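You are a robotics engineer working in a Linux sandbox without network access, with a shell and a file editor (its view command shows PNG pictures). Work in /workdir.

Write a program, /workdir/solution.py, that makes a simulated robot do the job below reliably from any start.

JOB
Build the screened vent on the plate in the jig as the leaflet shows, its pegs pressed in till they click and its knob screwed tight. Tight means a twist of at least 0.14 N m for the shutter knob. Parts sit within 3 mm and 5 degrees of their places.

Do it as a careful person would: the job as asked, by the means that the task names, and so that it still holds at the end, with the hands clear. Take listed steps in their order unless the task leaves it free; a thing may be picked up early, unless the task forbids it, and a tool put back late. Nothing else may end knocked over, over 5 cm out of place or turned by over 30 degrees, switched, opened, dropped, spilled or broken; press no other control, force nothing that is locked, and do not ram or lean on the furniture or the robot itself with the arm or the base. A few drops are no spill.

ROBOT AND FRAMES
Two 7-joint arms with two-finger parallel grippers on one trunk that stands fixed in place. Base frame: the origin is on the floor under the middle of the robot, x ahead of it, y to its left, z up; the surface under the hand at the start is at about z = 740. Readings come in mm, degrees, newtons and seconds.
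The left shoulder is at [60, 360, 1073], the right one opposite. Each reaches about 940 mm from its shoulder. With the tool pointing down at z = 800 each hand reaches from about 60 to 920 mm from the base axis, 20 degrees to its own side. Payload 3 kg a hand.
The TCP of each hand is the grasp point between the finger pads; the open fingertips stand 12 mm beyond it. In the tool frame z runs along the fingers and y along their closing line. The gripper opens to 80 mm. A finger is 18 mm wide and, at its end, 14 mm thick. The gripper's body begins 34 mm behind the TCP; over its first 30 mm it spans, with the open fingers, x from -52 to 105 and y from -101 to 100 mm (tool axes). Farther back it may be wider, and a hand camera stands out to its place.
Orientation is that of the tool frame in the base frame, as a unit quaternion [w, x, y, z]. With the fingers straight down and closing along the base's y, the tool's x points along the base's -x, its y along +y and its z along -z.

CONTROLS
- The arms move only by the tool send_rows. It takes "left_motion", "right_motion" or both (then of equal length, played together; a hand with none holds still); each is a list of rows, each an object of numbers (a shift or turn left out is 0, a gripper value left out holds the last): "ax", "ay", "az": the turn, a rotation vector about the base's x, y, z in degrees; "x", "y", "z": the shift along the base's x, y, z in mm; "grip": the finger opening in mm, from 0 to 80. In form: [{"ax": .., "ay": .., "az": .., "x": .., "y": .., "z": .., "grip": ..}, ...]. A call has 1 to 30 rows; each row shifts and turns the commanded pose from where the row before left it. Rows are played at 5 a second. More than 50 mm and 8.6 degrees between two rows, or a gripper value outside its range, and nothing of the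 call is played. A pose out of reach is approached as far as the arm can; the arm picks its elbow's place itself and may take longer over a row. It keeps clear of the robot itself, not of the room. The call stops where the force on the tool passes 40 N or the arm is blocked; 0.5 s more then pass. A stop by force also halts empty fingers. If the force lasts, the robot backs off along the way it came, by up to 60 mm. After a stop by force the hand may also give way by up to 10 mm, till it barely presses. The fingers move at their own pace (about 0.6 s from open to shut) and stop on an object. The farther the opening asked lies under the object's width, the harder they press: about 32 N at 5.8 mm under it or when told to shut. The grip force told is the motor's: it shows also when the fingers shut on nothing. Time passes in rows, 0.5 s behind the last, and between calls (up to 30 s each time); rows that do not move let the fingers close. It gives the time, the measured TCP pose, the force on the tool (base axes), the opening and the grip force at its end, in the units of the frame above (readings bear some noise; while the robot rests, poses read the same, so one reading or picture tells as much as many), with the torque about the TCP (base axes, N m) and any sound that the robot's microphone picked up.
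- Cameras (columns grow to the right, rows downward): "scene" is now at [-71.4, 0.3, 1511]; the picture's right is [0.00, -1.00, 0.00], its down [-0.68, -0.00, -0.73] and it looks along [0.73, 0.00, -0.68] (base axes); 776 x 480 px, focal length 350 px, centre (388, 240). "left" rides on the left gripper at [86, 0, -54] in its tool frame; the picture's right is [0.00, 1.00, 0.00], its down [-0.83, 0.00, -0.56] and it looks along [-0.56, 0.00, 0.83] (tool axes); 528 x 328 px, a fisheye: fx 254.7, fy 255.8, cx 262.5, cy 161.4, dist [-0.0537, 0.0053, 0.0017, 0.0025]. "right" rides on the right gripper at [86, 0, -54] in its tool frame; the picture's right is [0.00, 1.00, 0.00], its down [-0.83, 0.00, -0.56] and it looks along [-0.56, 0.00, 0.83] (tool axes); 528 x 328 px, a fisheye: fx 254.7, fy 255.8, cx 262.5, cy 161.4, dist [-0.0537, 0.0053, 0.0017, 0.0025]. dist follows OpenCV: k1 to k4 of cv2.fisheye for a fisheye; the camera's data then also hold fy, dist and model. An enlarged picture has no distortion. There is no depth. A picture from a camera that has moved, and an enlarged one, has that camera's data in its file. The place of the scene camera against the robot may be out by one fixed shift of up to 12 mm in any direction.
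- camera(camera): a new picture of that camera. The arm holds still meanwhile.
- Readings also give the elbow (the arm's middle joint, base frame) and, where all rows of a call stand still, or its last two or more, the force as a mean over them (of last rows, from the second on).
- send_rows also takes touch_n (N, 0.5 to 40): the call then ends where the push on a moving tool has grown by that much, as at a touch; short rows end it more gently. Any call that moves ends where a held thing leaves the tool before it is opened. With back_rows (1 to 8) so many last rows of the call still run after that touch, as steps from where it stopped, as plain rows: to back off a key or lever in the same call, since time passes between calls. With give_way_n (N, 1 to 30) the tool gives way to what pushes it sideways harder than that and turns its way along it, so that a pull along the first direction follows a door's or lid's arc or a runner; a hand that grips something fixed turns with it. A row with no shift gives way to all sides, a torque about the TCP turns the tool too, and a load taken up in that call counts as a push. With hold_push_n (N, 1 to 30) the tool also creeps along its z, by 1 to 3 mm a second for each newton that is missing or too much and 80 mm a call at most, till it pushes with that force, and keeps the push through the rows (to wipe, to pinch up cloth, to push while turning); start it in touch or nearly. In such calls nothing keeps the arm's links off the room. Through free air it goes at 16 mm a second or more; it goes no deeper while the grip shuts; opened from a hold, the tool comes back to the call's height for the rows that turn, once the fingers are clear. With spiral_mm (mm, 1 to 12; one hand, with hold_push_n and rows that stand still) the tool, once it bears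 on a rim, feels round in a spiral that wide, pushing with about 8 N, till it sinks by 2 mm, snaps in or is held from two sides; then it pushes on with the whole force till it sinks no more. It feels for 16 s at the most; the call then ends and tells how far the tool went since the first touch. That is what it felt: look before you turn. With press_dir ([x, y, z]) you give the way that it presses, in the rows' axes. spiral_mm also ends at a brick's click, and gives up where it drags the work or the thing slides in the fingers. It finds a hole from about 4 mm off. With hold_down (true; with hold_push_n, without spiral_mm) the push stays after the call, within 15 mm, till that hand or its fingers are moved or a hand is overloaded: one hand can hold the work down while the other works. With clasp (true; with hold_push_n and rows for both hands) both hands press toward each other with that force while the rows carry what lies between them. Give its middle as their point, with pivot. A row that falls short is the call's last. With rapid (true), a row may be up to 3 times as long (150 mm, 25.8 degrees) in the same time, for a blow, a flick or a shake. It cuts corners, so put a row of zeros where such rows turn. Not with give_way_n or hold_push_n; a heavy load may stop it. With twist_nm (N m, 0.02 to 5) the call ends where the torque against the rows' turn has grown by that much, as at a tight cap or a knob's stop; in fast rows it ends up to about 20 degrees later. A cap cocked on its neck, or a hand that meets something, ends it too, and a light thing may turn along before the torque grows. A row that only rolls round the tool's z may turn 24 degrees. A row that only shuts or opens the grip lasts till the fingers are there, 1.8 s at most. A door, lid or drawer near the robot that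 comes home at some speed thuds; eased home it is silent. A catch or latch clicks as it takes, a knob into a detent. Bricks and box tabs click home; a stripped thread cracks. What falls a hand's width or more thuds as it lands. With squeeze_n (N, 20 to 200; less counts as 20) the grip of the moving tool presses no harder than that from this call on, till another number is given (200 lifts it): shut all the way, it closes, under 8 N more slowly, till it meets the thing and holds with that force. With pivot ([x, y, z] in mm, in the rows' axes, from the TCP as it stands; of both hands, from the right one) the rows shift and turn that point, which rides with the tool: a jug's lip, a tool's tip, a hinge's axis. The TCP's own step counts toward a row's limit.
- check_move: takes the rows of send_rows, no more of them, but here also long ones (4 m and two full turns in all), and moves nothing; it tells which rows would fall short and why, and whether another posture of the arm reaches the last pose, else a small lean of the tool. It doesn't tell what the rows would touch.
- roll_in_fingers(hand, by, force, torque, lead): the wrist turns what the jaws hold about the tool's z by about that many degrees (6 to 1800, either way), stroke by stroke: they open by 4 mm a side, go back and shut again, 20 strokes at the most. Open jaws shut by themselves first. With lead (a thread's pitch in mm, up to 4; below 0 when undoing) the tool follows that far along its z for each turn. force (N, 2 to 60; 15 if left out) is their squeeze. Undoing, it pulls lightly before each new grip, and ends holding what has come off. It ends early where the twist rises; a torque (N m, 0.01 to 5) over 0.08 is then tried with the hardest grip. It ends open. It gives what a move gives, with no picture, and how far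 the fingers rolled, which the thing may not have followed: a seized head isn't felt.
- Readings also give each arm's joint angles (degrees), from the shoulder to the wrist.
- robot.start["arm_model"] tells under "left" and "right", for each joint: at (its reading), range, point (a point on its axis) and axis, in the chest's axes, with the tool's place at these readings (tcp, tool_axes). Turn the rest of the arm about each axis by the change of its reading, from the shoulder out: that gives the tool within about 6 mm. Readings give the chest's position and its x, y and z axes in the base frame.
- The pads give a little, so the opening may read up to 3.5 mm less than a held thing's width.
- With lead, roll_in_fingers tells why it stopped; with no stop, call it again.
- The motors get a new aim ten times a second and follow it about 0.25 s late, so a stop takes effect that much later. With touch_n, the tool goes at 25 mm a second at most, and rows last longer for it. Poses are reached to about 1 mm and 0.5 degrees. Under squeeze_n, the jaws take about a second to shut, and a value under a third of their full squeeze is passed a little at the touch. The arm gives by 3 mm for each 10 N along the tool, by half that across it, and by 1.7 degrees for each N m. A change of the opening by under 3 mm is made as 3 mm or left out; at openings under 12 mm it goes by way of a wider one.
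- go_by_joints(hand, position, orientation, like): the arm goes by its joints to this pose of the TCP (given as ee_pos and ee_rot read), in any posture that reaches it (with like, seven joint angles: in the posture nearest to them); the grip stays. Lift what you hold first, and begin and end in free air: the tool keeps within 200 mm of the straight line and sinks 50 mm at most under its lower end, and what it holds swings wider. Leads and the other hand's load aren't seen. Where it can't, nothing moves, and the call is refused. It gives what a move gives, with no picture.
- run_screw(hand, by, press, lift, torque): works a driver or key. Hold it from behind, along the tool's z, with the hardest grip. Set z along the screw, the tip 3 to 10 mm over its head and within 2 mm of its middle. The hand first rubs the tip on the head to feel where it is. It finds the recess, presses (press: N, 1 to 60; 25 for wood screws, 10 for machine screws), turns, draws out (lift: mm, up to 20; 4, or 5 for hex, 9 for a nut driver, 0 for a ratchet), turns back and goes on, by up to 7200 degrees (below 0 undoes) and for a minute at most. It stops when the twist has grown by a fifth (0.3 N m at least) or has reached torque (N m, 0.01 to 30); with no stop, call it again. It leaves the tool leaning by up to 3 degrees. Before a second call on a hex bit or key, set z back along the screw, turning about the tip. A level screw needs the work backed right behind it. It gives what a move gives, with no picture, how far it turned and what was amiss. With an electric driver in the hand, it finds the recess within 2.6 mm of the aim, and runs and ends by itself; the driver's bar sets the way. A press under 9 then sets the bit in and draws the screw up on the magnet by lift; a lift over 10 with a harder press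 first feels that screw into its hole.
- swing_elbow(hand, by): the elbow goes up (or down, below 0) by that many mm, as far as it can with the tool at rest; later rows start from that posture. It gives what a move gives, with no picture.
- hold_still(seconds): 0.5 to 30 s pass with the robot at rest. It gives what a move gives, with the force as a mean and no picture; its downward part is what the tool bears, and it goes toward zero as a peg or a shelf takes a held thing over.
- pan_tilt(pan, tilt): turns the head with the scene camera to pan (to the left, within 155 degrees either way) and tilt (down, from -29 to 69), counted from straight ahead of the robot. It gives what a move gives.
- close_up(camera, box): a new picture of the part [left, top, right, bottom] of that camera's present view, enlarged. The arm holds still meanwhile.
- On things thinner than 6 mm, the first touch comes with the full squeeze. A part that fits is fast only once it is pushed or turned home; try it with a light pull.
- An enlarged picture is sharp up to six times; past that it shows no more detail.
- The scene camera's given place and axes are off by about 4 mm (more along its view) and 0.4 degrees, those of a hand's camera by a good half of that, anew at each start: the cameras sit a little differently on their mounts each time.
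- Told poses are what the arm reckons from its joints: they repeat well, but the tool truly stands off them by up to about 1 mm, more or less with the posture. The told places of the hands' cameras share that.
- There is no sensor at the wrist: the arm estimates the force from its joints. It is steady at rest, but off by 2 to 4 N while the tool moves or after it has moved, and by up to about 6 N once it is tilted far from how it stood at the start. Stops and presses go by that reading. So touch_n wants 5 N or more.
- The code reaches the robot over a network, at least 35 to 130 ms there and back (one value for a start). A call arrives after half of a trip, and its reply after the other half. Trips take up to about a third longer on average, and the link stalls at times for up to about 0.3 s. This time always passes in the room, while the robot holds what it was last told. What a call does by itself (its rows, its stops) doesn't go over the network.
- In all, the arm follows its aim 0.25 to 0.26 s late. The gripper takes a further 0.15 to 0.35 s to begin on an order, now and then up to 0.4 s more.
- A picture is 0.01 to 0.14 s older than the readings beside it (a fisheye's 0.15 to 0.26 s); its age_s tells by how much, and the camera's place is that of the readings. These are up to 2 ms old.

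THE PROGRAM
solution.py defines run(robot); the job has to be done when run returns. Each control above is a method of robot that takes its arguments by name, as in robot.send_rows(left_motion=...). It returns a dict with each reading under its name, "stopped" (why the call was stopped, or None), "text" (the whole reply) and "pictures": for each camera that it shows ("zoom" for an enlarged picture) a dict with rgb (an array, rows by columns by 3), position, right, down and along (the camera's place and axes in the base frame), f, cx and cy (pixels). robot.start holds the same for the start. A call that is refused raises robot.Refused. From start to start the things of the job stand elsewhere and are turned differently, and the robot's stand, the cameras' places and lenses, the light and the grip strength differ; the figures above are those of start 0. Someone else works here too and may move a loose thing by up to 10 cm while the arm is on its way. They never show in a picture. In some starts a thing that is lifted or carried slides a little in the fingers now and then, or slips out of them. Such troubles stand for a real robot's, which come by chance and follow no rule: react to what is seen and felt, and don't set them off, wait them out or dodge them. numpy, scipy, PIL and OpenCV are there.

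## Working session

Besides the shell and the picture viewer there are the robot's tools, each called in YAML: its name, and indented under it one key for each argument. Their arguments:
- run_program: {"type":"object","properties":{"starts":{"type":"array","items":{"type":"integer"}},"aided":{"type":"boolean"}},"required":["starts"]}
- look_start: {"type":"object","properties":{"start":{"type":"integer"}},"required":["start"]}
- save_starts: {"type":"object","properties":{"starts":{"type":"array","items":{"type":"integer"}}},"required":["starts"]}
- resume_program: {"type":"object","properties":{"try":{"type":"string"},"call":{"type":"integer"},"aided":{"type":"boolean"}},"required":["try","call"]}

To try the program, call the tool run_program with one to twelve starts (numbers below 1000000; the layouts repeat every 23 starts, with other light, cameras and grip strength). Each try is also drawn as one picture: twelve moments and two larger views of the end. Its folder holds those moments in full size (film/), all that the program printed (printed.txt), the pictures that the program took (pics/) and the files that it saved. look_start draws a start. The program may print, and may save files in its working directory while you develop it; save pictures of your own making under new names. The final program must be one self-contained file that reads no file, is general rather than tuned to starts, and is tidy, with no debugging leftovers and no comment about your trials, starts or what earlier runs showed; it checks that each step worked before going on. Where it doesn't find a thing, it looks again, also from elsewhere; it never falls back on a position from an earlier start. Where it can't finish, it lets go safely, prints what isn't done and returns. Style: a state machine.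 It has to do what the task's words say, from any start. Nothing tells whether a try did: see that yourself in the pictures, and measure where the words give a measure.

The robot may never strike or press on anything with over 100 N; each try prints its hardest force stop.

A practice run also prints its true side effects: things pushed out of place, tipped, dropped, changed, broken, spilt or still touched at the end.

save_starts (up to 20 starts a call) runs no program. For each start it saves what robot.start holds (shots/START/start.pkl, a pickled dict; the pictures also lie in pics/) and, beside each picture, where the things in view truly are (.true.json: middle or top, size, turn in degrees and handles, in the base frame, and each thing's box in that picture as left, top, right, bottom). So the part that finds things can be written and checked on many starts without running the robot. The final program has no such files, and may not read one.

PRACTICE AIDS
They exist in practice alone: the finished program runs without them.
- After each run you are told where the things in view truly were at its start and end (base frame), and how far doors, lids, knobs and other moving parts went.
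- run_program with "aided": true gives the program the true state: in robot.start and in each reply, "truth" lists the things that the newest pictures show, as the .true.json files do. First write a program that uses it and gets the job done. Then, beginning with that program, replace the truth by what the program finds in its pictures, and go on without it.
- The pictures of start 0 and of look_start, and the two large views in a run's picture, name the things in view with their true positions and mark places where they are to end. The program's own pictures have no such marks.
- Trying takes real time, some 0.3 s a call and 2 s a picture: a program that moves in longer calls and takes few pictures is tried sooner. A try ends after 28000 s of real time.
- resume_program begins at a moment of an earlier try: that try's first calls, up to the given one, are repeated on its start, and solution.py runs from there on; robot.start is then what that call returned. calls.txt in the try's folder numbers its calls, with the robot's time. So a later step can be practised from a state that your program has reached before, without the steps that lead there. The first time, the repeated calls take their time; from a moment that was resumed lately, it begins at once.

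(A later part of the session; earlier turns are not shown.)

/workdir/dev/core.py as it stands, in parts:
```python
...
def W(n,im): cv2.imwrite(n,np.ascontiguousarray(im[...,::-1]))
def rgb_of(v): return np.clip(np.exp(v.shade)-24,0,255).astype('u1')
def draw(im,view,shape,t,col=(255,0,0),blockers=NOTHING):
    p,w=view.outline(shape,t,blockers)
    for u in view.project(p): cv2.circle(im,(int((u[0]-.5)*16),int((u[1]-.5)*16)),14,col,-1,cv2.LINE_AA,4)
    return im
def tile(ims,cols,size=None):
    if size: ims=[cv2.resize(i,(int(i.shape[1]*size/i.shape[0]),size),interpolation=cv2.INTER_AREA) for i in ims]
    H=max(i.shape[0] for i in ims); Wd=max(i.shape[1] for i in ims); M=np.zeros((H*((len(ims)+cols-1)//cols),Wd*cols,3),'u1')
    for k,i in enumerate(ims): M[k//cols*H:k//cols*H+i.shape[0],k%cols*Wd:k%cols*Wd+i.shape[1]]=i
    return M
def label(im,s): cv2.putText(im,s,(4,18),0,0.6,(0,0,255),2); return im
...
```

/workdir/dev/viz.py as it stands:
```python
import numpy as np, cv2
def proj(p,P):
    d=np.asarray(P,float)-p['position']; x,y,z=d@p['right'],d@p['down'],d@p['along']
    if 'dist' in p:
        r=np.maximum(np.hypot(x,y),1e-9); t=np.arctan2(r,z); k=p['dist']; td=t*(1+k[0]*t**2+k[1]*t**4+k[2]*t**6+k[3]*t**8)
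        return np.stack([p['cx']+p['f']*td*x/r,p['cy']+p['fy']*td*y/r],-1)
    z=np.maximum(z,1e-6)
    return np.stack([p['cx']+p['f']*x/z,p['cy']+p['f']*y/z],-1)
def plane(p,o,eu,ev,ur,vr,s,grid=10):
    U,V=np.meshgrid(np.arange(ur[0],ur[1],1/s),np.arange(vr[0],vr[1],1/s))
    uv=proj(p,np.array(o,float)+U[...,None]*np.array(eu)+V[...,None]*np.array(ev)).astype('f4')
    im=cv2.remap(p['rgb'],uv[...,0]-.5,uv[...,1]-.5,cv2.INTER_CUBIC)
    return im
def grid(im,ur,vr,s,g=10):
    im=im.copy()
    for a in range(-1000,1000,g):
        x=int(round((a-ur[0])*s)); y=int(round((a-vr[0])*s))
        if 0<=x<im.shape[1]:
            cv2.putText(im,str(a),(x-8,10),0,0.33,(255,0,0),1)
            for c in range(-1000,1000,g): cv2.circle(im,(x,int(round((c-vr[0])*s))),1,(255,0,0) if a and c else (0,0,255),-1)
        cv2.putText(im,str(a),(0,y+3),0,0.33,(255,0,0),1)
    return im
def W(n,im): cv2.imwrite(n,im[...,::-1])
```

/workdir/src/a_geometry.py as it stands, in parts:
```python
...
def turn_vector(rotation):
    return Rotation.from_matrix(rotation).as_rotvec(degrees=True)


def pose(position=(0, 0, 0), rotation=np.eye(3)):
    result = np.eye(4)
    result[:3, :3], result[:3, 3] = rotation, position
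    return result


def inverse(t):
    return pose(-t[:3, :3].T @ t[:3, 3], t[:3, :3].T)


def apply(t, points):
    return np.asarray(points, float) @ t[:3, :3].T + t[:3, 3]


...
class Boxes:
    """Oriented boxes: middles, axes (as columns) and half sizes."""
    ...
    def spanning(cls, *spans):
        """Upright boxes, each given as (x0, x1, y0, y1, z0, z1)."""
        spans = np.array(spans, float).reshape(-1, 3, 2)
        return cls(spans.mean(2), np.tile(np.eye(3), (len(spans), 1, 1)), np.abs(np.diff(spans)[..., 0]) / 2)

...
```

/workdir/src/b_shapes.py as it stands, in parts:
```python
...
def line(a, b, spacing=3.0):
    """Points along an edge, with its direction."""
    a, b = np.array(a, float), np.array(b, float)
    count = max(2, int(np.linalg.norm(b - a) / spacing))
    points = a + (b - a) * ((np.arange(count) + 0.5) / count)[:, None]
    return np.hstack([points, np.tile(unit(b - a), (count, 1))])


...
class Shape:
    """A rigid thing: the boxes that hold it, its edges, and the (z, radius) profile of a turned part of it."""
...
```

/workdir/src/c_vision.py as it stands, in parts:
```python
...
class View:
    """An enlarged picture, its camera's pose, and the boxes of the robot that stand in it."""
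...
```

```bash
cd /workdir && cat src/c_vision.py && cat dev/lib.py dev/core.py && cat /tmp/t1.py && cat solution.py
```

```text
# ---------------------------------------------------------------- vision


def sample(image, uv):
    """The picture's values at the points uv; zero outside it."""
    uv = (uv - 0.5).astype(np.float32)
    return cv2.remap(image, uv[..., 0], uv[..., 1], cv2.INTER_LINEAR)


def edge_field(shade):
    """Per pixel: the strength of the sharp edge there, how sure it is, and its doubled normal angle."""
    def slopes(blur):
        smooth = cv2.GaussianBlur(shade, (0, 0), blur)
        return cv2.Sobel(smooth, -1, 1, 0, ksize=1, scale=0.5), cv2.Sobel(smooth, -1, 0, 1, ksize=1, scale=0.5)

    (fx, fy), (cx, cy) = slopes(1.1), slopes(4.0)
    hx, hy = fx - cx, fy - cy
    xx, yy, xy = (fx * hx).mean(2), (fy * hy).mean(2), (fx * hy + fy * hx).mean(2)
    strength = np.sqrt(np.maximum(xx + yy, 0))
    noise = 3.0 * np.percentile(strength[strength > 0], 40) + 0.002 if strength.any() else 1.0
    size = np.hypot(xx - yy, xy) + 1e-12
    return np.dstack([strength, strength ** 2 / (strength ** 2 + noise ** 2), (xx - yy) / size, xy / size]
                     ).astype(np.float32)


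class View:
    """An enlarged picture, its camera's pose, and the boxes of the robot that stand in it."""

    def __init__(self, picture, camera, blockers=NOTHING, tool=None):
        self.shade = np.log(picture["rgb"].astype(np.float32) + 24)
        self.f, self.centre = picture["f"], np.array([picture["cx"], picture["cy"]])
        self.size = np.array(self.shade.shape[1::-1])
        self.camera, self.blockers, self.tool = camera, blockers, tool
        self.field = edge_field(self.shade)

    @property
    def eye(self):
        return self.camera[:3, 3]

    def project(self, points):
        local = (points - self.eye) @ self.camera[:3, :3]
        return self.centre + self.f * local[..., :2] / np.maximum(local[..., 2:], 1e-3)

    def shows(self, points, blockers=NOTHING):
        uv = self.project(points)
        return ((uv > 4) & (uv < self.size - 4)).all(1) & ~(self.blockers + blockers).hide(points, self.eye)

    def outline(self, shape, t, blockers):
        """The shape's edge points that show, with their directions."""
        points, ways = shape.outline(apply(inverse(t), self.eye))
        points, ways = apply(t, points), ways @ t[:3, :3].T
        shown = self.shows(points, blockers)
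        return points[shown], ways[shown]

    def edges_near(self, points, ways, middle, reach, keep=4):
        """For each edge point, the nearest picture edges along its normal and how a small motion shifts it.

        Gives their offsets (px), their weights, and the offset's change with a shift and a turn about the middle.
        """
        uv = self.project(points)
        along = unit(self.project(points + 0.2 * ways) - uv)
        normal = along[:, ::-1] * [-1, 1]
        local = (points - self.eye) @ self.camera[:3, :3]
        slope = np.column_stack([normal, -(normal * local[:, :2]).sum(1) / local[:, 2]]) * self.f / local[:, 2:]
        slope = slope @ self.camera[:3, :3].T
        change = np.hstack([slope, np.radians(np.cross(points - middle, slope))])
        steps = np.arange(-reach - 1, reach + 1.1)
        across = uv[:, None] + steps[:, None] * normal[:, None]
        field = np.mean([sample(self.field, across + side * along[:, None]) for side in (-1.5, 0, 1.5)], 0)
        match = (field[..., 2] * (normal[:, :1] ** 2 - normal[:, 1:] ** 2)
                 + field[..., 3] * 2 * normal[:, :1] * normal[:, 1:])
        before, here, after = field[:, :-2, 0], field[:, 1:-1, 0], field[:, 2:, 0]
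        weight = ((here > before) & (here >= after)) * (field[..., 1] * np.maximum(match, 0) ** 3)[:, 1:-1]
        offset = steps[1:-1] + np.clip(0.5 * (before - after) / np.minimum(before - 2 * here + after, -1e-9), -1, 1)
        best = np.argsort(-weight, 1)[:, :keep]
        return np.take_along_axis(offset, best, 1), np.take_along_axis(weight, best, 1), change

    def colour(self, points):
        """The median log colour at the points that show, or None."""
        points = points[self.shows(points)]
        return np.median(sample(self.shade, self.project(points)[None])[0], 0) if len(points) else None


class Fit:
    """A fitted pose, the share of the edges found, how many were looked for, and the pose's spread."""

    def __init__(self, t, score=0.0, count=0, spread=None):
        self.pose, self.score, self.count, self.spread = t, score, count, spread


def fit(shape, start, views, blockers=NOTHING, freedom=(5, 5, 5, 5, 5, 5), reach=3.0):
    """Moves the shape from the start until its edges lie on those in the views.

    Freedom is how far it is expected to move along and about the base axes, reach how far off an edge may lie.
    """
    t, moved = start, np.zeros(6)
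    prior = np.diag(1 / np.square(np.maximum(freedom, 1e-3)))
    for share in (1.0, 0.45, 0.2, 0.0):
        found = []
        for view in views:
            points, ways = view.outline(shape, t, blockers)
            if len(points):
                scale = view.f / ((t[:3, 3] - view.eye) @ view.camera[:3, 2])
                span = max(share * reach * abs(scale), 2.5)
                found.append((*view.edges_near(points, ways, t[:3, 3], int(min(span, 60)) + 2),
                              np.full(len(points), span)))
        if not found:
            return Fit(start)
        offset, weight, change, span = (np.concatenate(part) for part in zip(*found))
        step = np.zeros(6)
        for narrowing in np.geomspace(0.55, 0.3, 6):
            width = (span * narrowing)[:, None]
            near = weight * np.exp(-0.5 * ((offset - (change @ step)[:, None]) / width) ** 2)
            belief = near / (near.sum(1, keepdims=True) + 0.15) / (2 * width ** 2)
            normal = change.T @ (change * belief.sum(1)[:, None]) + prior
            step = np.linalg.solve(normal, change.T @ (belief * offset).sum(1) - prior @ moved)
        t, moved = shifted(turned(t, step[3:], t[:3, 3]), step[:3]), moved + step
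    score = (weight * np.exp(-0.5 * ((offset - (change @ step)[:, None]) / 1.2) ** 2)).max(1)
    return Fit(t, score.sum() / (len(score) + 8), len(score), np.sqrt(np.diag(np.linalg.inv(normal))))


def detect(shape, view, poses, middle, half, height, cell, blockers=NOTHING, count=4):
    """Slides the shape, in each of the given poses, over a level area; gives the best places with their scores."""
    fine = max(1, int(round(cell * view.f / np.linalg.norm(np.append(middle[:2], height) - view.eye))))
    cells = (2 * (np.array(half) + shape.radius) / cell).astype(int)
    corner = middle[:2] - cells * cell / 2

    def grid(split):
        gx, gy = np.meshgrid(*(corner[i] + (np.arange(cells[i] * split) + 0.5) * cell / split for i in (0, 1)))
        return np.dstack([gx, gy, np.full_like(gx, height)])

    uv = view.project(grid(fine))
    level = cv2.remap(view.shade, *(uv - 0.5).astype(np.float32).transpose(2, 0, 1), cv2.INTER_LINEAR,
                      borderMode=cv2.BORDER_REPLICATE)
    edges = edge_field(level)
    edges = cv2.resize(edges[..., 2:] * edges[..., 1:2], tuple(cells), interpolation=cv2.INTER_AREA)
    edges = cv2.GaussianBlur(edges, (0, 0), 0.7)
    mask = np.ones(view.shade.shape[:2], np.uint8)
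    for corners in (view.blockers + blockers).grown(0.8).corners():
        outline = np.clip(view.project(corners), -8000, 8000).astype(np.int32)
        cv2.fillConvexPoly(mask, cv2.convexHull(outline), 0)
    edges *= sample(mask, view.project(grid(1)))[..., None]
    size = [fft.next_fast_len(n) for n in edges.shape[:2]]
    spectrum = fft.fft2(edges[..., 0] + 1j * edges[..., 1], size)

    best, which = np.zeros(size), np.zeros(size, int)
    for index, t in enumerate(poses):
        t = shifted(t, np.append(middle[:2], 0))
        points, ways = shape.outline(apply(inverse(t), view.eye))
        ends = apply(t, np.stack([points, points + 0.2 * ways])) - view.eye
        ends = (view.eye + ends * (height - view.eye[2]) / ends[..., 2:])[..., :2]
        way = unit(ends[1] - ends[0])
        column, row = np.round((ends[0] - middle[:2]) / cell).astype(int).T
        stencil = np.zeros(size, np.complex64)
        np.add.at(stencil, (row % size[0], column % size[1]), -(way[:, 0] + 1j * way[:, 1]) ** 2 / len(way))
        score = fft.ifft2(spectrum * fft.fft2(stencil).conj()).real
        which[score > best] = index
        best = np.maximum(best, score)

    rows, columns = np.nonzero((best == ndimage.maximum_filter(best, int(10 / cell) | 1)) & (best > 0))
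    places = corner + (np.column_stack([columns, rows]) + 0.5) * cell
    inside = np.nonzero((np.abs(places - middle[:2]) <= half).all(1))[0]
    inside = inside[np.argsort(-best[rows[inside], columns[inside]])[:count]]
    return [(best[rows[i], columns[i]], shifted(poses[which[rows[i], columns[i]]], np.append(places[i], 0)))
            for i in inside]

import numpy as np, pickle, cv2
from scipy.spatial.transform import Rotation as Rot
DOWN=np.diag([-1.,1.,-1.])
SH={'left':np.array([60,360,1073.]),'right':np.array([60,-360,1073.])}
def rv(v): return Rot.from_rotvec(np.asarray(v,float),degrees=True).as_matrix()
def rz(a): return rv([0,0,a])
def vec(R): return Rot.from_matrix(R).as_rotvec(degrees=True)
def mat(q): return Rot.from_quat([*q[1:],q[0]]).as_matrix()
def quat(R):
    q=Rot.from_matrix(R).as_quat(); return [float(q[3]),float(q[0]),float(q[1]),float(q[2])]
def ori(psi,lean=0,az=0):
    """tool turned by psi about the vertical, then its tip leaned toward azimuth az"""
    a=np.radians(az); return rv(lean*np.array([np.sin(a),-np.cos(a),0]))@rz(psi)@DOWN
def split(R):
    a=R[:,2]; ax=np.cross([0,0,-1.],a); s=np.linalg.norm(ax)
    sw=ax/s*np.degrees(np.arctan2(s,-a[2])) if s>1e-9 else np.zeros(3)
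    T=rv(-sw)@R@DOWN
    return sw,np.degrees(np.arctan2(T[1,0],T[0,0]))
def reach(h,p,R):
    s=R.T@(SH[h]-(p-207*R[:,2]))
    D=np.hypot(np.hypot(s[0],s[1])-88,s[2])
    q=np.degrees(np.arctan2(s[1],s[0]))*(-1 if h=='right' else 1)
    return D,(q+225)%360-225
class Bot:
    def __init__(s,robot):
        s.r=robot; s.last=robot.start; s.cmd={h:s.pose(h) for h in SH}
    def pose(s,h): return np.array(s.last[h+'_ee_pos']),mat(s.last[h+'_ee_rot'])
    def call(s,name,**k):
        s.last=getattr(s.r,name)(**k); return s.last
    def psi(s,h,p,R):
        sw,ps=split(R); d=p-SH[h]; az=np.degrees(np.arctan2(d[1],d[0])); mid=az+(45 if h=='right' else -45)
        return sw,(ps-mid+180)%360-180+mid
    def rows(s,h,p,R,step=40,turn=8,grip=None):
        p0,R0=s.cmd[h]; p=np.array(p,float)
        s0,a0=s.psi(h,p0,R0); s1,a1=s.psi(h,p,R)
        n=int(max(1,np.ceil(np.linalg.norm(p-p0)/step),np.ceil((np.linalg.norm(s1-s0)+abs(a1-a0))/turn)))
        rows=[];Rp=R0
        for i in range(1,n+1):
            t=i/n; Ri=rv(s0+(s1-s0)*t)@rz(a0+(a1-a0)*t)@DOWN; w=vec(Ri@Rp.T); Rp=Ri; d=(p-p0)/n
            rows.append(dict(x=d[0],y=d[1],z=d[2],ax=w[0],ay=w[1],az=w[2]))
        if grip is not None: rows[0]['grip']=grip
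        return [{k:float(v) for k,v in r.items()} for r in rows]
    def move(s,h,p,R=None,step=40,turn=8,grip=None,rest=0,**k):
        s.cmd[h]=s.pose(h)
        if R is None: R=s.cmd[h][1]
        rows=s.rows(h,p,R,step,turn,grip)+[{}]*rest
        for i in range(0,len(rows),30):
            r=s.call('send_rows',**{h+'_motion':rows[i:i+30]},**k)
            if r['stopped']: break
        pm,Rm=s.pose(h)
        print(h,'to',np.round(p,1),'err',np.round(pm-p,1),np.round(vec(Rm@R.T),1),'D,q7',np.round(reach(h,np.array(p,float),R)),'q',r[h+'_joint angles'],'F',r[h+'_contact_force'],r['stopped'] or '')
        return r
    def grip(s,h,g,**k):
        r=s.call('send_rows',**{h+'_motion':[{'grip':g}]},**k); print(h,'grip',g,r[h+'_finger_gap'],r[h+'_finger_force'],r['stopped'] or ''); return r
    def look(s,h,P,half):
        """enlarged picture centred on world point P, half-width in picture px"""
        p,R=s.pose(h); C=p+R@[86,0,-54]; d=R.T@(np.array(P)-C)
        x,y,z=d[1],d@[-.8271,0,-.562],d@[-.562,0,.8271]
        th=np.arctan2(np.hypot(x,y),z); k=th*(1-.0537*th**2+.0053*th**4)/max(np.hypot(x,y),1e-9)*255
        u,v=262.5+k*x,161.4+k*y; hh=half*328/528
        r=s.r.close_up(camera=h,box=[int(max(0,u-half)),int(max(0,v-hh)),int(min(528,u+half)),int(min(328,v+hh))])
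        z=dict(r['pictures']['zoom']); z['tool']=(p,R); return z
def cam_pose(C,R):
    return np.array(C,float)-R@[86,0,-54]
def save(name,p): cv2.imwrite(name+'.png',p['rgb'][...,::-1])
import glob as _g
for _f in sorted(_g.glob('/workdir/src/[a-z]_*.py')): exec(compile(open(_f).read(),_f,'exec'))
import pickle
def W(n,im): cv2.imwrite(n,np.ascontiguousarray(im[...,::-1]))
def rgb_of(v): return np.clip(np.exp(v.shade)-24,0,255).astype('u1')
def draw(im,view,shape,t,col=(255,0,0),blockers=NOTHING):
    p,w=view.outline(shape,t,blockers)
    for u in view.project(p): cv2.circle(im,(int((u[0]-.5)*16),int((u[1]-.5)*16)),14,col,-1,cv2.LINE_AA,4)
    return im
def tile(ims,cols,size=None):
    if size: ims=[cv2.resize(i,(int(i.shape[1]*size/i.shape[0]),size),interpolation=cv2.INTER_AREA) for i in ims]
    H=max(i.shape[0] for i in ims); Wd=max(i.shape[1] for i in ims); M=np.zeros((H*((len(ims)+cols-1)//cols),Wd*cols,3),'u1')
    for k,i in enumerate(ims): M[k//cols*H:k//cols*H+i.shape[0],k%cols*Wd:k%cols*Wd+i.shape[1]]=i
    return M
def label(im,s): cv2.putText(im,s,(4,18),0,0.6,(0,0,255),2); return im
def show(t): return '%7.1f %7.1f %6.1f yaw %6.1f z:%s'%(*t[:3,3],heading(t[:3,0]),np.round(t[:3,2],3))
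def mkview(z):
    cam=pose(z['position'],np.column_stack([z['right'],z['down'],z['along']]))
    if 'tool' not in z: return View(z,cam)
    T=pose(*z['tool']); return View(z,cam,(finger_boxes(z['gap']).grown(2.5)+HAND_BODY[:2]).at(T),T)
np.set_printoptions(suppress=True,linewidth=160)
import sys,time,glob; sys.path.insert(0,'/workdir/dev')
from core import *
def poses(sh):
    if sh is PEG: return [pose((0,0,748),turn(Z*a)@turn(Y*82)) for a in range(0,360,8)],748,1.0
    if sh is KNOB: return [pose((0,0,740))],772,1.0
    if sh is JIG: return [pose((0,0,768),turn(Z*a)) for a in range(-10,11,2)],768,2.0
    z={SCREEN:754,SHUTTER:747,GUIDE:740}[sh]
    return [pose((0,0,z),turn(Z*a)) for a in np.arange(0,360 if sh is GUIDE else 180,2)],z+sh.boxes.half[0,2]*2,2.0
S={'insect screen':SCREEN,'slotted shutter':SHUTTER,'rebated guide':GUIDE,'headed peg':PEG,'shutter knob':KNOB,'vent plate':JIG}
ims=[]
for f in sys.argv[1:]:
    d=pickle.load(open(f'data/{f}.pkl','rb'))
    for z in d['looks']:
        t0=time.time(); v=mkview(z); sh=S[z['thing']['name']]; c=np.array(z['thing']['centre'])
        ps,h,cell=poses(sh)
        C=detect(sh,v,ps,c,(30,30),h,cell); t1=time.time()
        F=fit(sh,C[0][1],[v]); 
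        print(f,sh.name,c,'det',np.round([s for s,_ in C],2),'fit %.2f %d'%(F.score,F.count),show(F.pose),np.round(F.spread,2),'%.1f %.2f'%(t1-t0,time.time()-t1))
        ims.append(draw(rgb_of(v),v,sh,F.pose))
W('/tmp/a.png',tile(ims[:10],4,440))
import sys,io,contextlib; sys.path.insert(0,'/workdir/dev')
from lib import *
from viz import proj
def run(robot):
  with contextlib.redirect_stdout(open('log.txt','w')):
    b=Bot(robot); out={}
    def zoom(h,pts):
        if h=='scene': c=robot.start['pictures']['scene']; Wd,Ht=776,480
        else:
            p,R=b.pose(h); c=dict(robot.start['pictures'][h]); R0=mat(robot.start[h+'_ee_rot']); T=R@R0.T
            c.update(position=p+T@(c['position']-robot.start[h+'_ee_pos']),right=T@c['right'],down=T@c['down'],along=T@c['along']); Wd,Ht=528,328
        uv=proj(c,pts); lo=np.maximum(uv.min(0),0); hi=np.minimum(uv.max(0),[Wd,Ht])
        r=robot.close_up(camera=h,box=[int(lo[0]),int(lo[1]),int(hi[0]),int(hi[1])]); z=dict(r['pictures']['zoom'])
        if h!='scene': z['tool']=b.pose(h); z['gap']=b.last[h+'_finger_gap']
        z['hand']=h
        return z
    sq=lambda P,a,c=None:np.array(P,float)+[[a,c or a,0],[a,-(c or a),0],[-a,c or a,0],[-a,-(c or a),0]]
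    for h,s in (('left',1),('right',-1)): b.move(h,[380,540*s,980],ori(0))
    truth=robot.camera(camera='scene')['truth']+robot.start['truth']
    out['tiles']=[zoom('scene',sq([x,y,750],150,170)) for x in (560,830) for y in (450,150,-150,-450)]
    out['wide']=zoom('scene',sq([750,0,750],300,550))
    T={}
    for t in truth: T[(t['name'],tuple(t['centre']))]=t
    out['truth']=list(T.values()); out['looks']=[]; out['fingers']=[]
    for h,s in (('left',1),('right',-1)):
        p,R=b.pose(h)
        for g in (80,40):
            b.grip(h,g)
            for sg in ((-1,1) if g==80 else (0,)):
                out['fingers'].append(zoom(h,np.array([p+R@[x,y,z] for x in (-10,10) for y in ((sg*38,sg*60) if sg else (-36,36)) for z in (-10,13)])))
        b.grip(h,80)
        for t in sorted(out['truth'],key=lambda t:-abs(t['centre'][1])):
            P=np.array(t['centre'])
            if (P[1]>0)!=(s>0) or t['name']=='leaflet': continue
            d=P-SH[h]; az=np.degrees(np.arctan2(d[1],d[0])); lean=np.clip((np.hypot(*d[:2])-450)/10,0,30)
            R=ori(az+180,lean,az); a=np.radians(22); C=P-230*R@[-np.sin(a),0,np.cos(a)]
            b.move(h,cam_pose(C,R),R,rest=1)
            z=zoom(h,sq(P,max(t['size'])/2+35)); z['thing']=t; out['looks'].append(z)
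        b.move(h,[380,540*s,980],ori(0))
    pickle.dump(out,open('data.pkl','wb'))
```

View /workdir/start0/pics/000_scene.png

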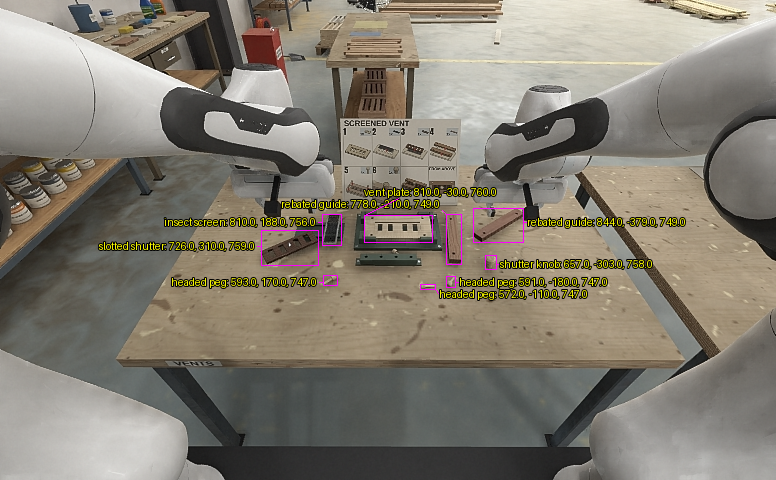

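```bash
cd /workdir && ls shots shots/0 shots/0/pics runs runs/009* | head -80; cat shots/0/pics/000_scene.true.json | head -60; cat dev/viz.py
```

```text
runs:
002_start0
003_start0
004_start0
005_start0
006_start0
008_start0
009_start24
009_start26
009_start27
009_start28
009_start30
009_start34
009_start41

runs/009_start24:
calls.txt
data.pkl
film
film.png
log.txt
pics
printed.txt
solution.py

runs/009_start26:
calls.txt
data.pkl
film
film.png
log.txt
pics
printed.txt
solution.py

runs/009_start27:
calls.txt
data.pkl
film
film.png
log.txt
pics
printed.txt
solution.py

runs/009_start28:
calls.txt
data.pkl
film
film.png
log.txt
pics
printed.txt
solution.py

runs/009_start30:
calls.txt
data.pkl
film
film.png
log.txt
pics
printed.txt
solution.py

runs/009_start34:
calls.txt
data.pkl
film
film.png
log.txt
pics
printed.txt
solution.py

runs/009_start41:
calls.txt
data.pkl
film
film.png
{"time_s": 0.0, "things": [{"name": "insect screen", "centre": [810.0, 188.0, 756.0], "size": [150.0, 46.0, 5.0], "yaw": 0.0, "tilt": 0, "foot_top_z": [754.0, 759.0], "box": [322, 214, 341, 245]}, {"name": "slotted shutter", "centre": [726.0, 310.0, 759.0], "size": [170.0, 54.0, 22.0], "yaw": 122.0, "tilt": 7, "foot_top_z": [740.0, 778.0], "box": [261, 230, 318, 265]}, {"name": "rebated guide", "centre": [778.0, -210.0, 749.0], "size": [220.0, 36.0, 18.0], "yaw": -4.0, "tilt": 0, "foot_top_z": [740.0, 758.0], "box": [446, 214, 461, 264]}, {"name": "rebated guide", "centre": [844.0, -379.0, 749.0], "size": [220.0, 36.0, 18.0], "yaw": 128.0, "tilt": 0, "foot_top_z": [740.0, 758.0], "box": [473, 208, 523, 242]}, {"name": "headed peg", "centre": [572.0, -110.0, 747.0], "size": [16.0, 16.0, 42.0], "yaw": -136.0, "tilt": 82, "foot_top_z": [734.0, 759.0], "box": [420, 284, 435, 289]}, {"name": "headed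 peg", "centre": [591.0, -180.0, 747.0], "size": [16.0, 16.0, 42.0], "yaw": -86.0, "tilt": 82, "foot_top_z": [734.0, 759.0], "box": [446, 276, 455, 287]}, {"name": "headed peg", "centre": [593.0, 170.0, 747.0], "size": [16.0, 16.0, 42.0], "yaw": -179.0, "tilt": 82, "foot_top_z": [734.0, 759.0], "box": [323, 275, 337, 285]}, {"name": "headed peg", "centre": [700.0, -29.0, 747.0], "size": [16.0, 16.0, 42.0], "yaw": -73.0, "tilt": 82, "foot_top_z": [734.0, 759.0]}, {"name": "shutter knob", "centre": [657.0, -303.0, 758.0], "size": [31.0, 31.0, 37.0], "yaw": -9.0, "tilt": 0, "foot_top_z": [740.0, 777.0], "box": [485, 255, 496, 269]}, {"name": "vent plate", "centre": [810.0, -30.0, 760.0], "size": [220.0, 115.0, 16.0], "yaw": -90.0, "tilt": 0, "foot_top_z": [752.0, 768.0], "box": [364, 215, 432, 242]}]}import numpy as np, cv2
def proj(p,P):
    d=np.asarray(P,float)-p['position']; x,y,z=d@p['right'],d@p['down'],d@p['along']
    if 'dist' in p:
        r=np.maximum(np.hypot(x,y),1e-9); t=np.arctan2(r,z); k=p['dist']; td=t*(1+k[0]*t**2+k[1]*t**4+k[2]*t**6+k[3]*t**8)
        return np.stack([p['cx']+p['f']*td*x/r,p['cy']+p['fy']*td*y/r],-1)
    z=np.maximum(z,1e-6)
    return np.stack([p['cx']+p['f']*x/z,p['cy']+p['f']*y/z],-1)
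def plane(p,o,eu,ev,ur,vr,s,grid=10):
    U,V=np.meshgrid(np.arange(ur[0],ur[1],1/s),np.arange(vr[0],vr[1],1/s))
    uv=proj(p,np.array(o,float)+U[...,None]*np.array(eu)+V[...,None]*np.array(ev)).astype('f4')
    im=cv2.remap(p['rgb'],uv[...,0]-.5,uv[...,1]-.5,cv2.INTER_CUBIC)
    return im
def grid(im,ur,vr,s,g=10):
    im=im.copy()
    for a in range(-1000,1000,g):
        x=int(round((a-ur[0])*s)); y=int(round((a-vr[0])*s))
        if 0<=x<im.shape[1]:
            cv2.putText(im,str(a),(x-8,10),0,0.33,(255,0,0),1)
            for c in range(-1000,1000,g): cv2.circle(im,(x,int(round((c-vr[0])*s))),1,(255,0,0) if a and c else (0,0,255),-1)
        cv2.putText(im,str(a),(0,y+3),0,0.33,(255,0,0),1)
    return im
def W(n,im): cv2.imwrite(n,im[...,::-1])
```

```bash
cd /workdir && cat > /tmp/l.py <<'E'
import json,glob,numpy as np
for s in range(20):
    T={}
    for f in glob.glob(f'shots/{s}/pics/*.true.json'):
        for t in json.load(open(f))['things']: T[(t['name'],tuple(t['centre']))]=t
    o=[]
    for t in sorted(T.values(),key=lambda t:t['name']):
        n={'insect screen':None,'slotted shutter':'Sh','rebated guide':'G','headed peg':'p','shutter knob':'K','vent plate':'PL'}.get(t['name'])
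        if n is None: continue
        c=t['centre']; 
        o.append(f"{n}({c[0]:.0f},{c[1]:.0f}"+(f",z{c[2]:.0f}" if n=='p' and c[2]!=747 else '')+(f",{t['yaw']:.0f}" if n in('G','Sh') else '')+(f",t{t['tilt']}" if n in ('Sh','G','K') and t['tilt'] or n=='p' and t['tilt']!=82 else '')+')')
    print(s,' '.join(o))
E
python /tmp/l.py; ls runs/002_start0/pics runs/003_start0/pics | head -40; ls runs/002_start0
```

```text
0 p(572,-110) p(591,-180) p(593,170) p(700,-29) G(778,-210,-4) G(844,-379,128) K(657,-303) Sh(726,310,122,t7) PL(810,-30)
1 p(501,-7) p(655,-167) p(679,106,z749,t95) p(754,148) G(744,-237,-7) G(770,-346,-177) K(615,34) Sh(802,299,171) PL(810,-30)
2 p(558,-61) p(659,-64) p(697,94) p(625,275) G(765,-151,13) G(853,-237,2) K(586,78) Sh(758,427,117,t7) PL(810,70)
3 p(801,256,z752) p(587,-202) p(574,1) p(655,102,z750,t96) G(800,-225,0) G(742,-372,135) K(780,122) Sh(897,292,-59,t5) PL(810,-30)
4 p(662,94,z749,t95) p(667,393) p(751,317,z754,t111) p(625,202) G(700,-37,8) G(800,-134,12) K(909,194) Sh(790,492,-46)
5 p(758,243) p(700,151) p(634,-5) p(709,-13) G(748,-208,-10) G(860,-324,-177) K(563,84) Sh(794,332,161,t10) PL(810,-30)
6 p(730,223) p(631,160) p(627,-24) p(562,19) G(641,-137,172) G(728,-289,-25) K(878,-139) Sh(839,412,86,t8) PL(810,70)
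7 p(713,83,z752,t103) p(592,92) p(555,-166) p(915,-137) G(821,-232,1) G(826,-409,-145) K(582,-42) Sh(789,319,-36,t9) PL(810,-30)
8 p(669,261) p(627,-269) p(755,117) p(558,59) G(773,-218,-4) G(898,-301,-8) K(845,-390) Sh(811,301,-49) PL(810,-30)
9 p(620,-160) p(740,73) p(653,-255) p(577,31) G(834,-249,2) G(697,-378,-26) K(569,-57) Sh(775,230,-33) PL(810,-80)
10 p(579,90) p(566,164) p(619,-160) p(654,-50) G(850,-137,178) G(814,-230,-14) K(613,3) Sh(699,371,-93) PL(810,70)
11 p(595,-139) p(707,-18) p(685,148) p(709,-86) G(795,-275,-13) G(882,-407,-166) K(591,-213) Sh(744,275,-147,t6) PL(810,-80)
12 p(698,-48) p(751,122) p(553,-101) p(652,-133) G(784,-210,179) G(886,-399,-90) K(663,161) Sh(833,337,65,t7)
13 p(571,-48) p(554,-93) p(619,179) p(710,-120) G(704,-229,-1) G(741,-334,-1) K(648,-108) Sh(849,354,47,t6) PL(810,-30)
14 p(584,124) p(559,65) p(680,266) p(718,-151,z754,t113) G(768,-341,179) G(602,-240,79) K(564,-39) Sh(793,361,-88,t6)
15 p(670,97) p(600,76) p(914,-367) p(595,3) G(806,-263,4) G(738,-390,33) K(622,-187) Sh(771,284,169,t5) PL(810,-80)
16 p(600,124) p(713,125) p(636,217) p(631,-36) G(631,-239,103) G(826,-411,-32) K(680,148) Sh(794,268,21) PL(810,-30)
17 p(581,55) p(525,-110) p(605,214) p(670,-57) G(743,-123,0) G(808,-299,28) K(739,222) Sh(675,341,97) PL(810,70)
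18 p(693,370) p(822,236,z749,t92) p(655,-44) p(624,164) G(791,-118,2) G(845,-187,176) K(749,-292) Sh(879,409,6,t7) PL(810,70)
19 p(605,-115) p(562,-25) p(643,21) p(611,82) G(797,-227,-7) G(734,-381,21) K(700,46) Sh(842,358,-136,t5) PL(810,-30)
runs/002_start0/pics:
000_left.json
000_left.png
000_right.json
000_right.png
000_scene.json
000_scene.png
001_zoom.json
001_zoom.png
002_zoom.json
002_zoom.png
003_zoom.json
003_zoom.png
004_zoom.json
004_zoom.png
005_zoom.json
005_zoom.png
006_zoom.json
006_zoom.png
007_zoom.json
007_zoom.png
008_zoom.json
008_zoom.png

runs/003_start0/pics:
000_left.json
000_left.png
000_right.json
000_right.png
000_scene.json
000_scene.png
004_zoom.json
004_zoom.png
005_zoom.json
005_zoom.png
007_zoom.json
007_zoom.png
008_zoom.json
008_zoom.png
010_zoom.json
L.png
R.png
calls.txt
film
film.png
jig.png
leaf.png
leafA.png
leafB.png
leafC.png
leafD.png
pics
printed.txt
solution.py
```

View /workdir/runs/002_start0/leaf.png

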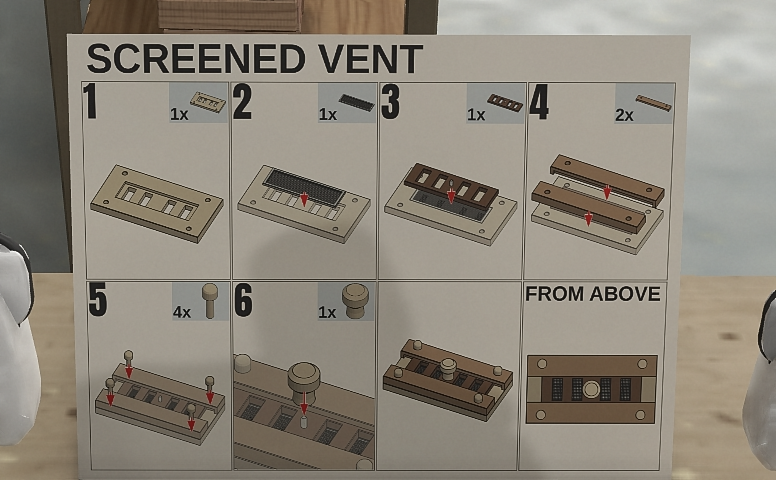

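```bash
cd /workdir && python - <<'E'
import sys; sys.path.insert(0,'dev')
from core import *
d=pickle.load(open('data/24.pkl','rb'))
W('/tmp/a.png',d['wide']['rgb'])
W('/tmp/b.png',tile([z['rgb'] for z in d['fingers']],3,400))
print([ (z['f'],z['cx'],z['cy']) for z in d['fingers']])
print(d['truth'])
E
```

```text
[(1135.9, 909.0, -248.9), (1116.6, -374.3, -238.8), (560.9, 262.3, 26.6), (1135.9, 909.0, -248.9), (1135.9, -381.4, -248.9), (560.9, 262.3, 26.6)]
[{'name': 'insect screen', 'centre': [810.0, 188.0, 756.0], 'size': [150.0, 46.0, 5.0], 'yaw': 0.0, 'tilt': 0, 'foot_top_z': [754.0, 759.0]}, {'name': 'slotted shutter', 'centre': [802.0, 299.0, 765.0], 'size': [170.0, 54.0, 22.0], 'yaw': 171.0, 'tilt': 0, 'foot_top_z': [754.0, 776.0]}, {'name': 'rebated guide', 'centre': [744.0, -237.0, 749.0], 'size': [220.0, 36.0, 18.0], 'yaw': -7.0, 'tilt': 0, 'foot_top_z': [740.0, 758.0]}, {'name': 'rebated guide', 'centre': [770.0, -346.0, 749.0], 'size': [220.0, 36.0, 18.0], 'yaw': -177.0, 'tilt': 0, 'foot_top_z': [740.0, 758.0]}, {'name': 'headed peg', 'centre': [501.0, -7.0, 747.0], 'size': [16.0, 16.0, 42.0], 'yaw': 150.0, 'tilt': 82, 'foot_top_z': [734.0, 759.0]}, {'name': 'headed peg', 'centre': [655.0, -167.0, 747.0], 'size': [16.0, 16.0, 42.0], 'yaw': -167.0, 'tilt': 82, 'foot_top_z': [734.0, 759.0]}, {'name': 'headed peg', 'centre': [679.0, 106.0, 749.0], 'size': [16.0, 16.0, 42.0], 'yaw': 37.0, 'tilt': 95, 'foot_top_z': [738.0, 761.0]}, {'name': 'headed peg', 'centre': [754.0, 148.0, 747.0], 'size': [16.0, 16.0, 42.0], 'yaw': 149.0, 'tilt': 82, 'foot_top_z': [734.0, 759.0]}, {'name': 'shutter knob', 'centre': [615.0, 34.0, 758.0], 'size': [31.0, 31.0, 37.0], 'yaw': -25.0, 'tilt': 0, 'foot_top_z': [740.0, 777.0]}, {'name': 'vent plate', 'centre': [810.0, -30.0, 760.0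], 'size': [220.0, 115.0, 16.0], 'yaw': -90.0, 'tilt': 0, 'foot_top_z': [752.0, 768.0]}]
```

View /tmp/b.png

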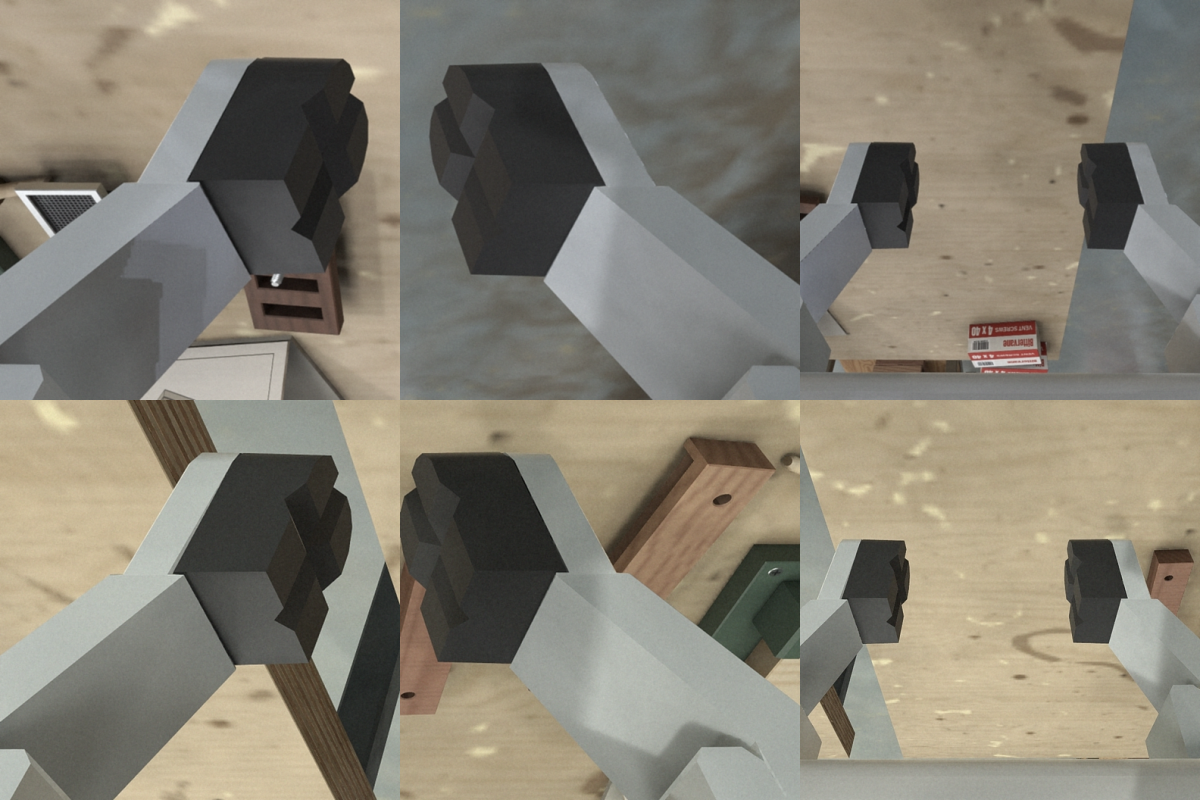

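```bash
cd /workdir
python - <<'E'
import sys; sys.path.insert(0,'dev')
from core import *
ims=[]
for f in (0,24,26,27,28,30,34,41):
    d=pickle.load(open(f'data/{f}.pkl','rb')); ims.append(label(d['wide']['rgb'].copy(),str(f)))
W('/tmp/a.png',tile(ims,2,400))
E
```

```text
(no output)
```

View /tmp/a.png

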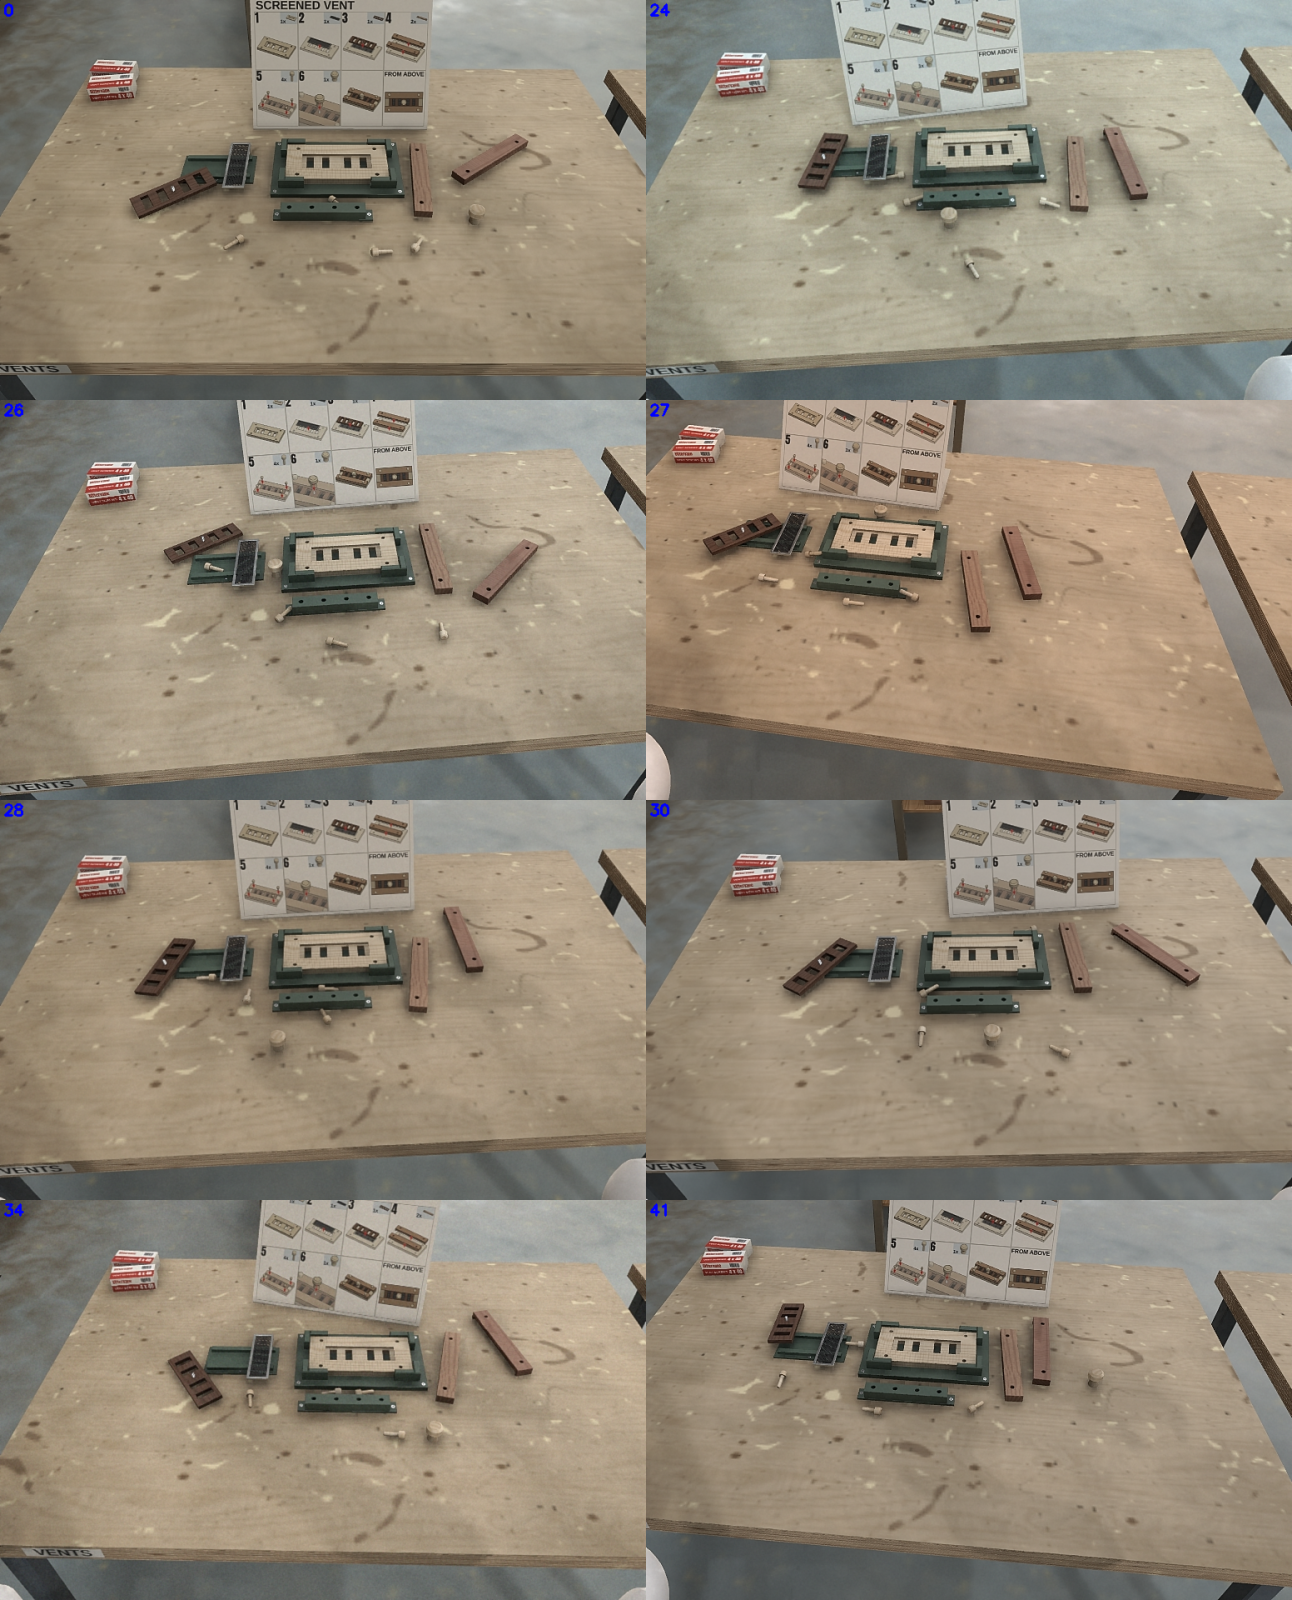

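```bash
cd /workdir && cat > /tmp/f1.py <<'E'
import sys; sys.path.insert(0,'dev')
from core import *
from scipy.optimize import minimize
D={f:pickle.load(open(f'data/{f}.pkl','rb')) for f in (0,24,26,27,28,30,34,41)}
M=[]
for d in D.values():
    for z in d['looks']+d['fingers'][::3]:
        M.append(inverse(pose(*z['tool']))@pose(z['position'],np.column_stack([z['right'],z['down'],z['along']])))
M=np.array(M); print(M.mean(0),M.std(0),[z['gap'] for d in D.values() for z in d['fingers']])
MOUNT=M.mean(0); MOUNT[:3,:3]=Rotation.from_matrix(MOUNT[:3,:3]).as_matrix()
print(np.degrees(np.arctan2(MOUNT[0,2],MOUNT[2,2])))
def fingers(gap,p):
    X_,Yb,Zb,Xt=p; E=[]
    for s in SIDES:
        a,b=s*gap/2,s*(gap/2+Yb)
        E+=[line((X_,a,Zb),(X_,b,Zb),.4),line((-X_,a,Zb),(-X_,b,Zb),.4),line((X_,b,Zb),(-X_,b,Zb),.6),line((X_,b,Zb),(X_,b,9),.6),line((Xt,a,12),(Xt,b,12),.4)]
    E=np.vstack(E); I=inverse(MOUNT)
    return Shape('f',Boxes.spanning((0,1,0,1,0,1)),[np.hstack([apply(I,E[:,:3]),E[:,3:]@I[:3,:3].T])],screens=NOTHING)
def views(zs): return [View(z,np.eye(4)) for z in zs]
if __name__=='__main__':
    ims=[]
    for f in (24,0):
      for k in (0,3):
        zs=D[f]['fingers'][k:k+3]; V=views(zs); p=(9,10,-6.5,7.5)
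        F=fit(fingers(80,p),np.eye(4),V[:2],freedom=(3,3,3,.2,.2,.2),reach=4); print(f,k,F.score,F.pose[:3,3],turn_vector(F.pose[:3,:3]))
        ims+=[draw(rgb_of(v),v,fingers(g,p),F.pose) for v,g in zip(V,(80,80,40))]
    W('/tmp/a.png',tile(ims[:6],3))
E
python /tmp/f1.py
```

```text
[[ -0.00069701  -0.82675026  -0.56257898  85.59782875]
 [  1.00000303  -0.00065612  -0.00029106   0.11120641]
 [ -0.00012337  -0.56257913   0.82674355 -54.98628555]
 [  0.           0.           0.           1.        ]] [[0.00096762 0.00081766 0.00121001 0.3191525 ]
 [0.00003513 0.00111576 0.00118277 0.41260947]
 [0.00131145 0.00121636 0.00082352 0.26903517]
 [0.         0.         0.         0.        ]] [80.0, 80.0, 40.0, 80.0, 80.0, 40.0, 80.0, 80.0, 40.0, 80.0, 80.0, 40.0, 80.1, 80.1, 39.9, 80.1, 80.1, 39.9, 80.0, 80.0, 40.0, 80.0, 80.0, 40.0, 79.9, 79.9, 40.1, 79.9, 79.9, 40.1, 79.9, 79.9, 40.0, 79.9, 79.9, 40.0, 80.2, 80.2, 39.9, 80.2, 80.2, 39.9, 79.9, 79.9, 40.0, 79.9, 79.9, 40.0]
-34.23422945352153/workdir/src/c_vision.py:104: RuntimeWarning: divide by zero encountered in scalar divide
  scale = view.f / ((t[:3, 3] - view.eye) @ view.camera[:3, 2])
/workdir/src/c_vision.py:105: RuntimeWarning: invalid value encountered in scalar multiply
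  span = max(share * reach * abs(scale), 2.5)
Traceback (most recent call last):
  File "/tmp/f1.py", line 25, in <module>
    F=fit(fingers(80,p),np.eye(4),V[:2],freedom=(3,3,3,.2,.2,.2),reach=4); print(f,k,F.score,F.pose[:3,3],turn_vector(F.pose[:3,:3]))
  File "/workdir/src/c_vision.py", line 106, in fit
    found.append((*view.edges_near(points, ways, t[:3, 3], int(min(span, 60)) + 2),
                                                           ~~~^^^^^^^^^^^^^^^
ValueError: cannot convert float NaN to integer
```

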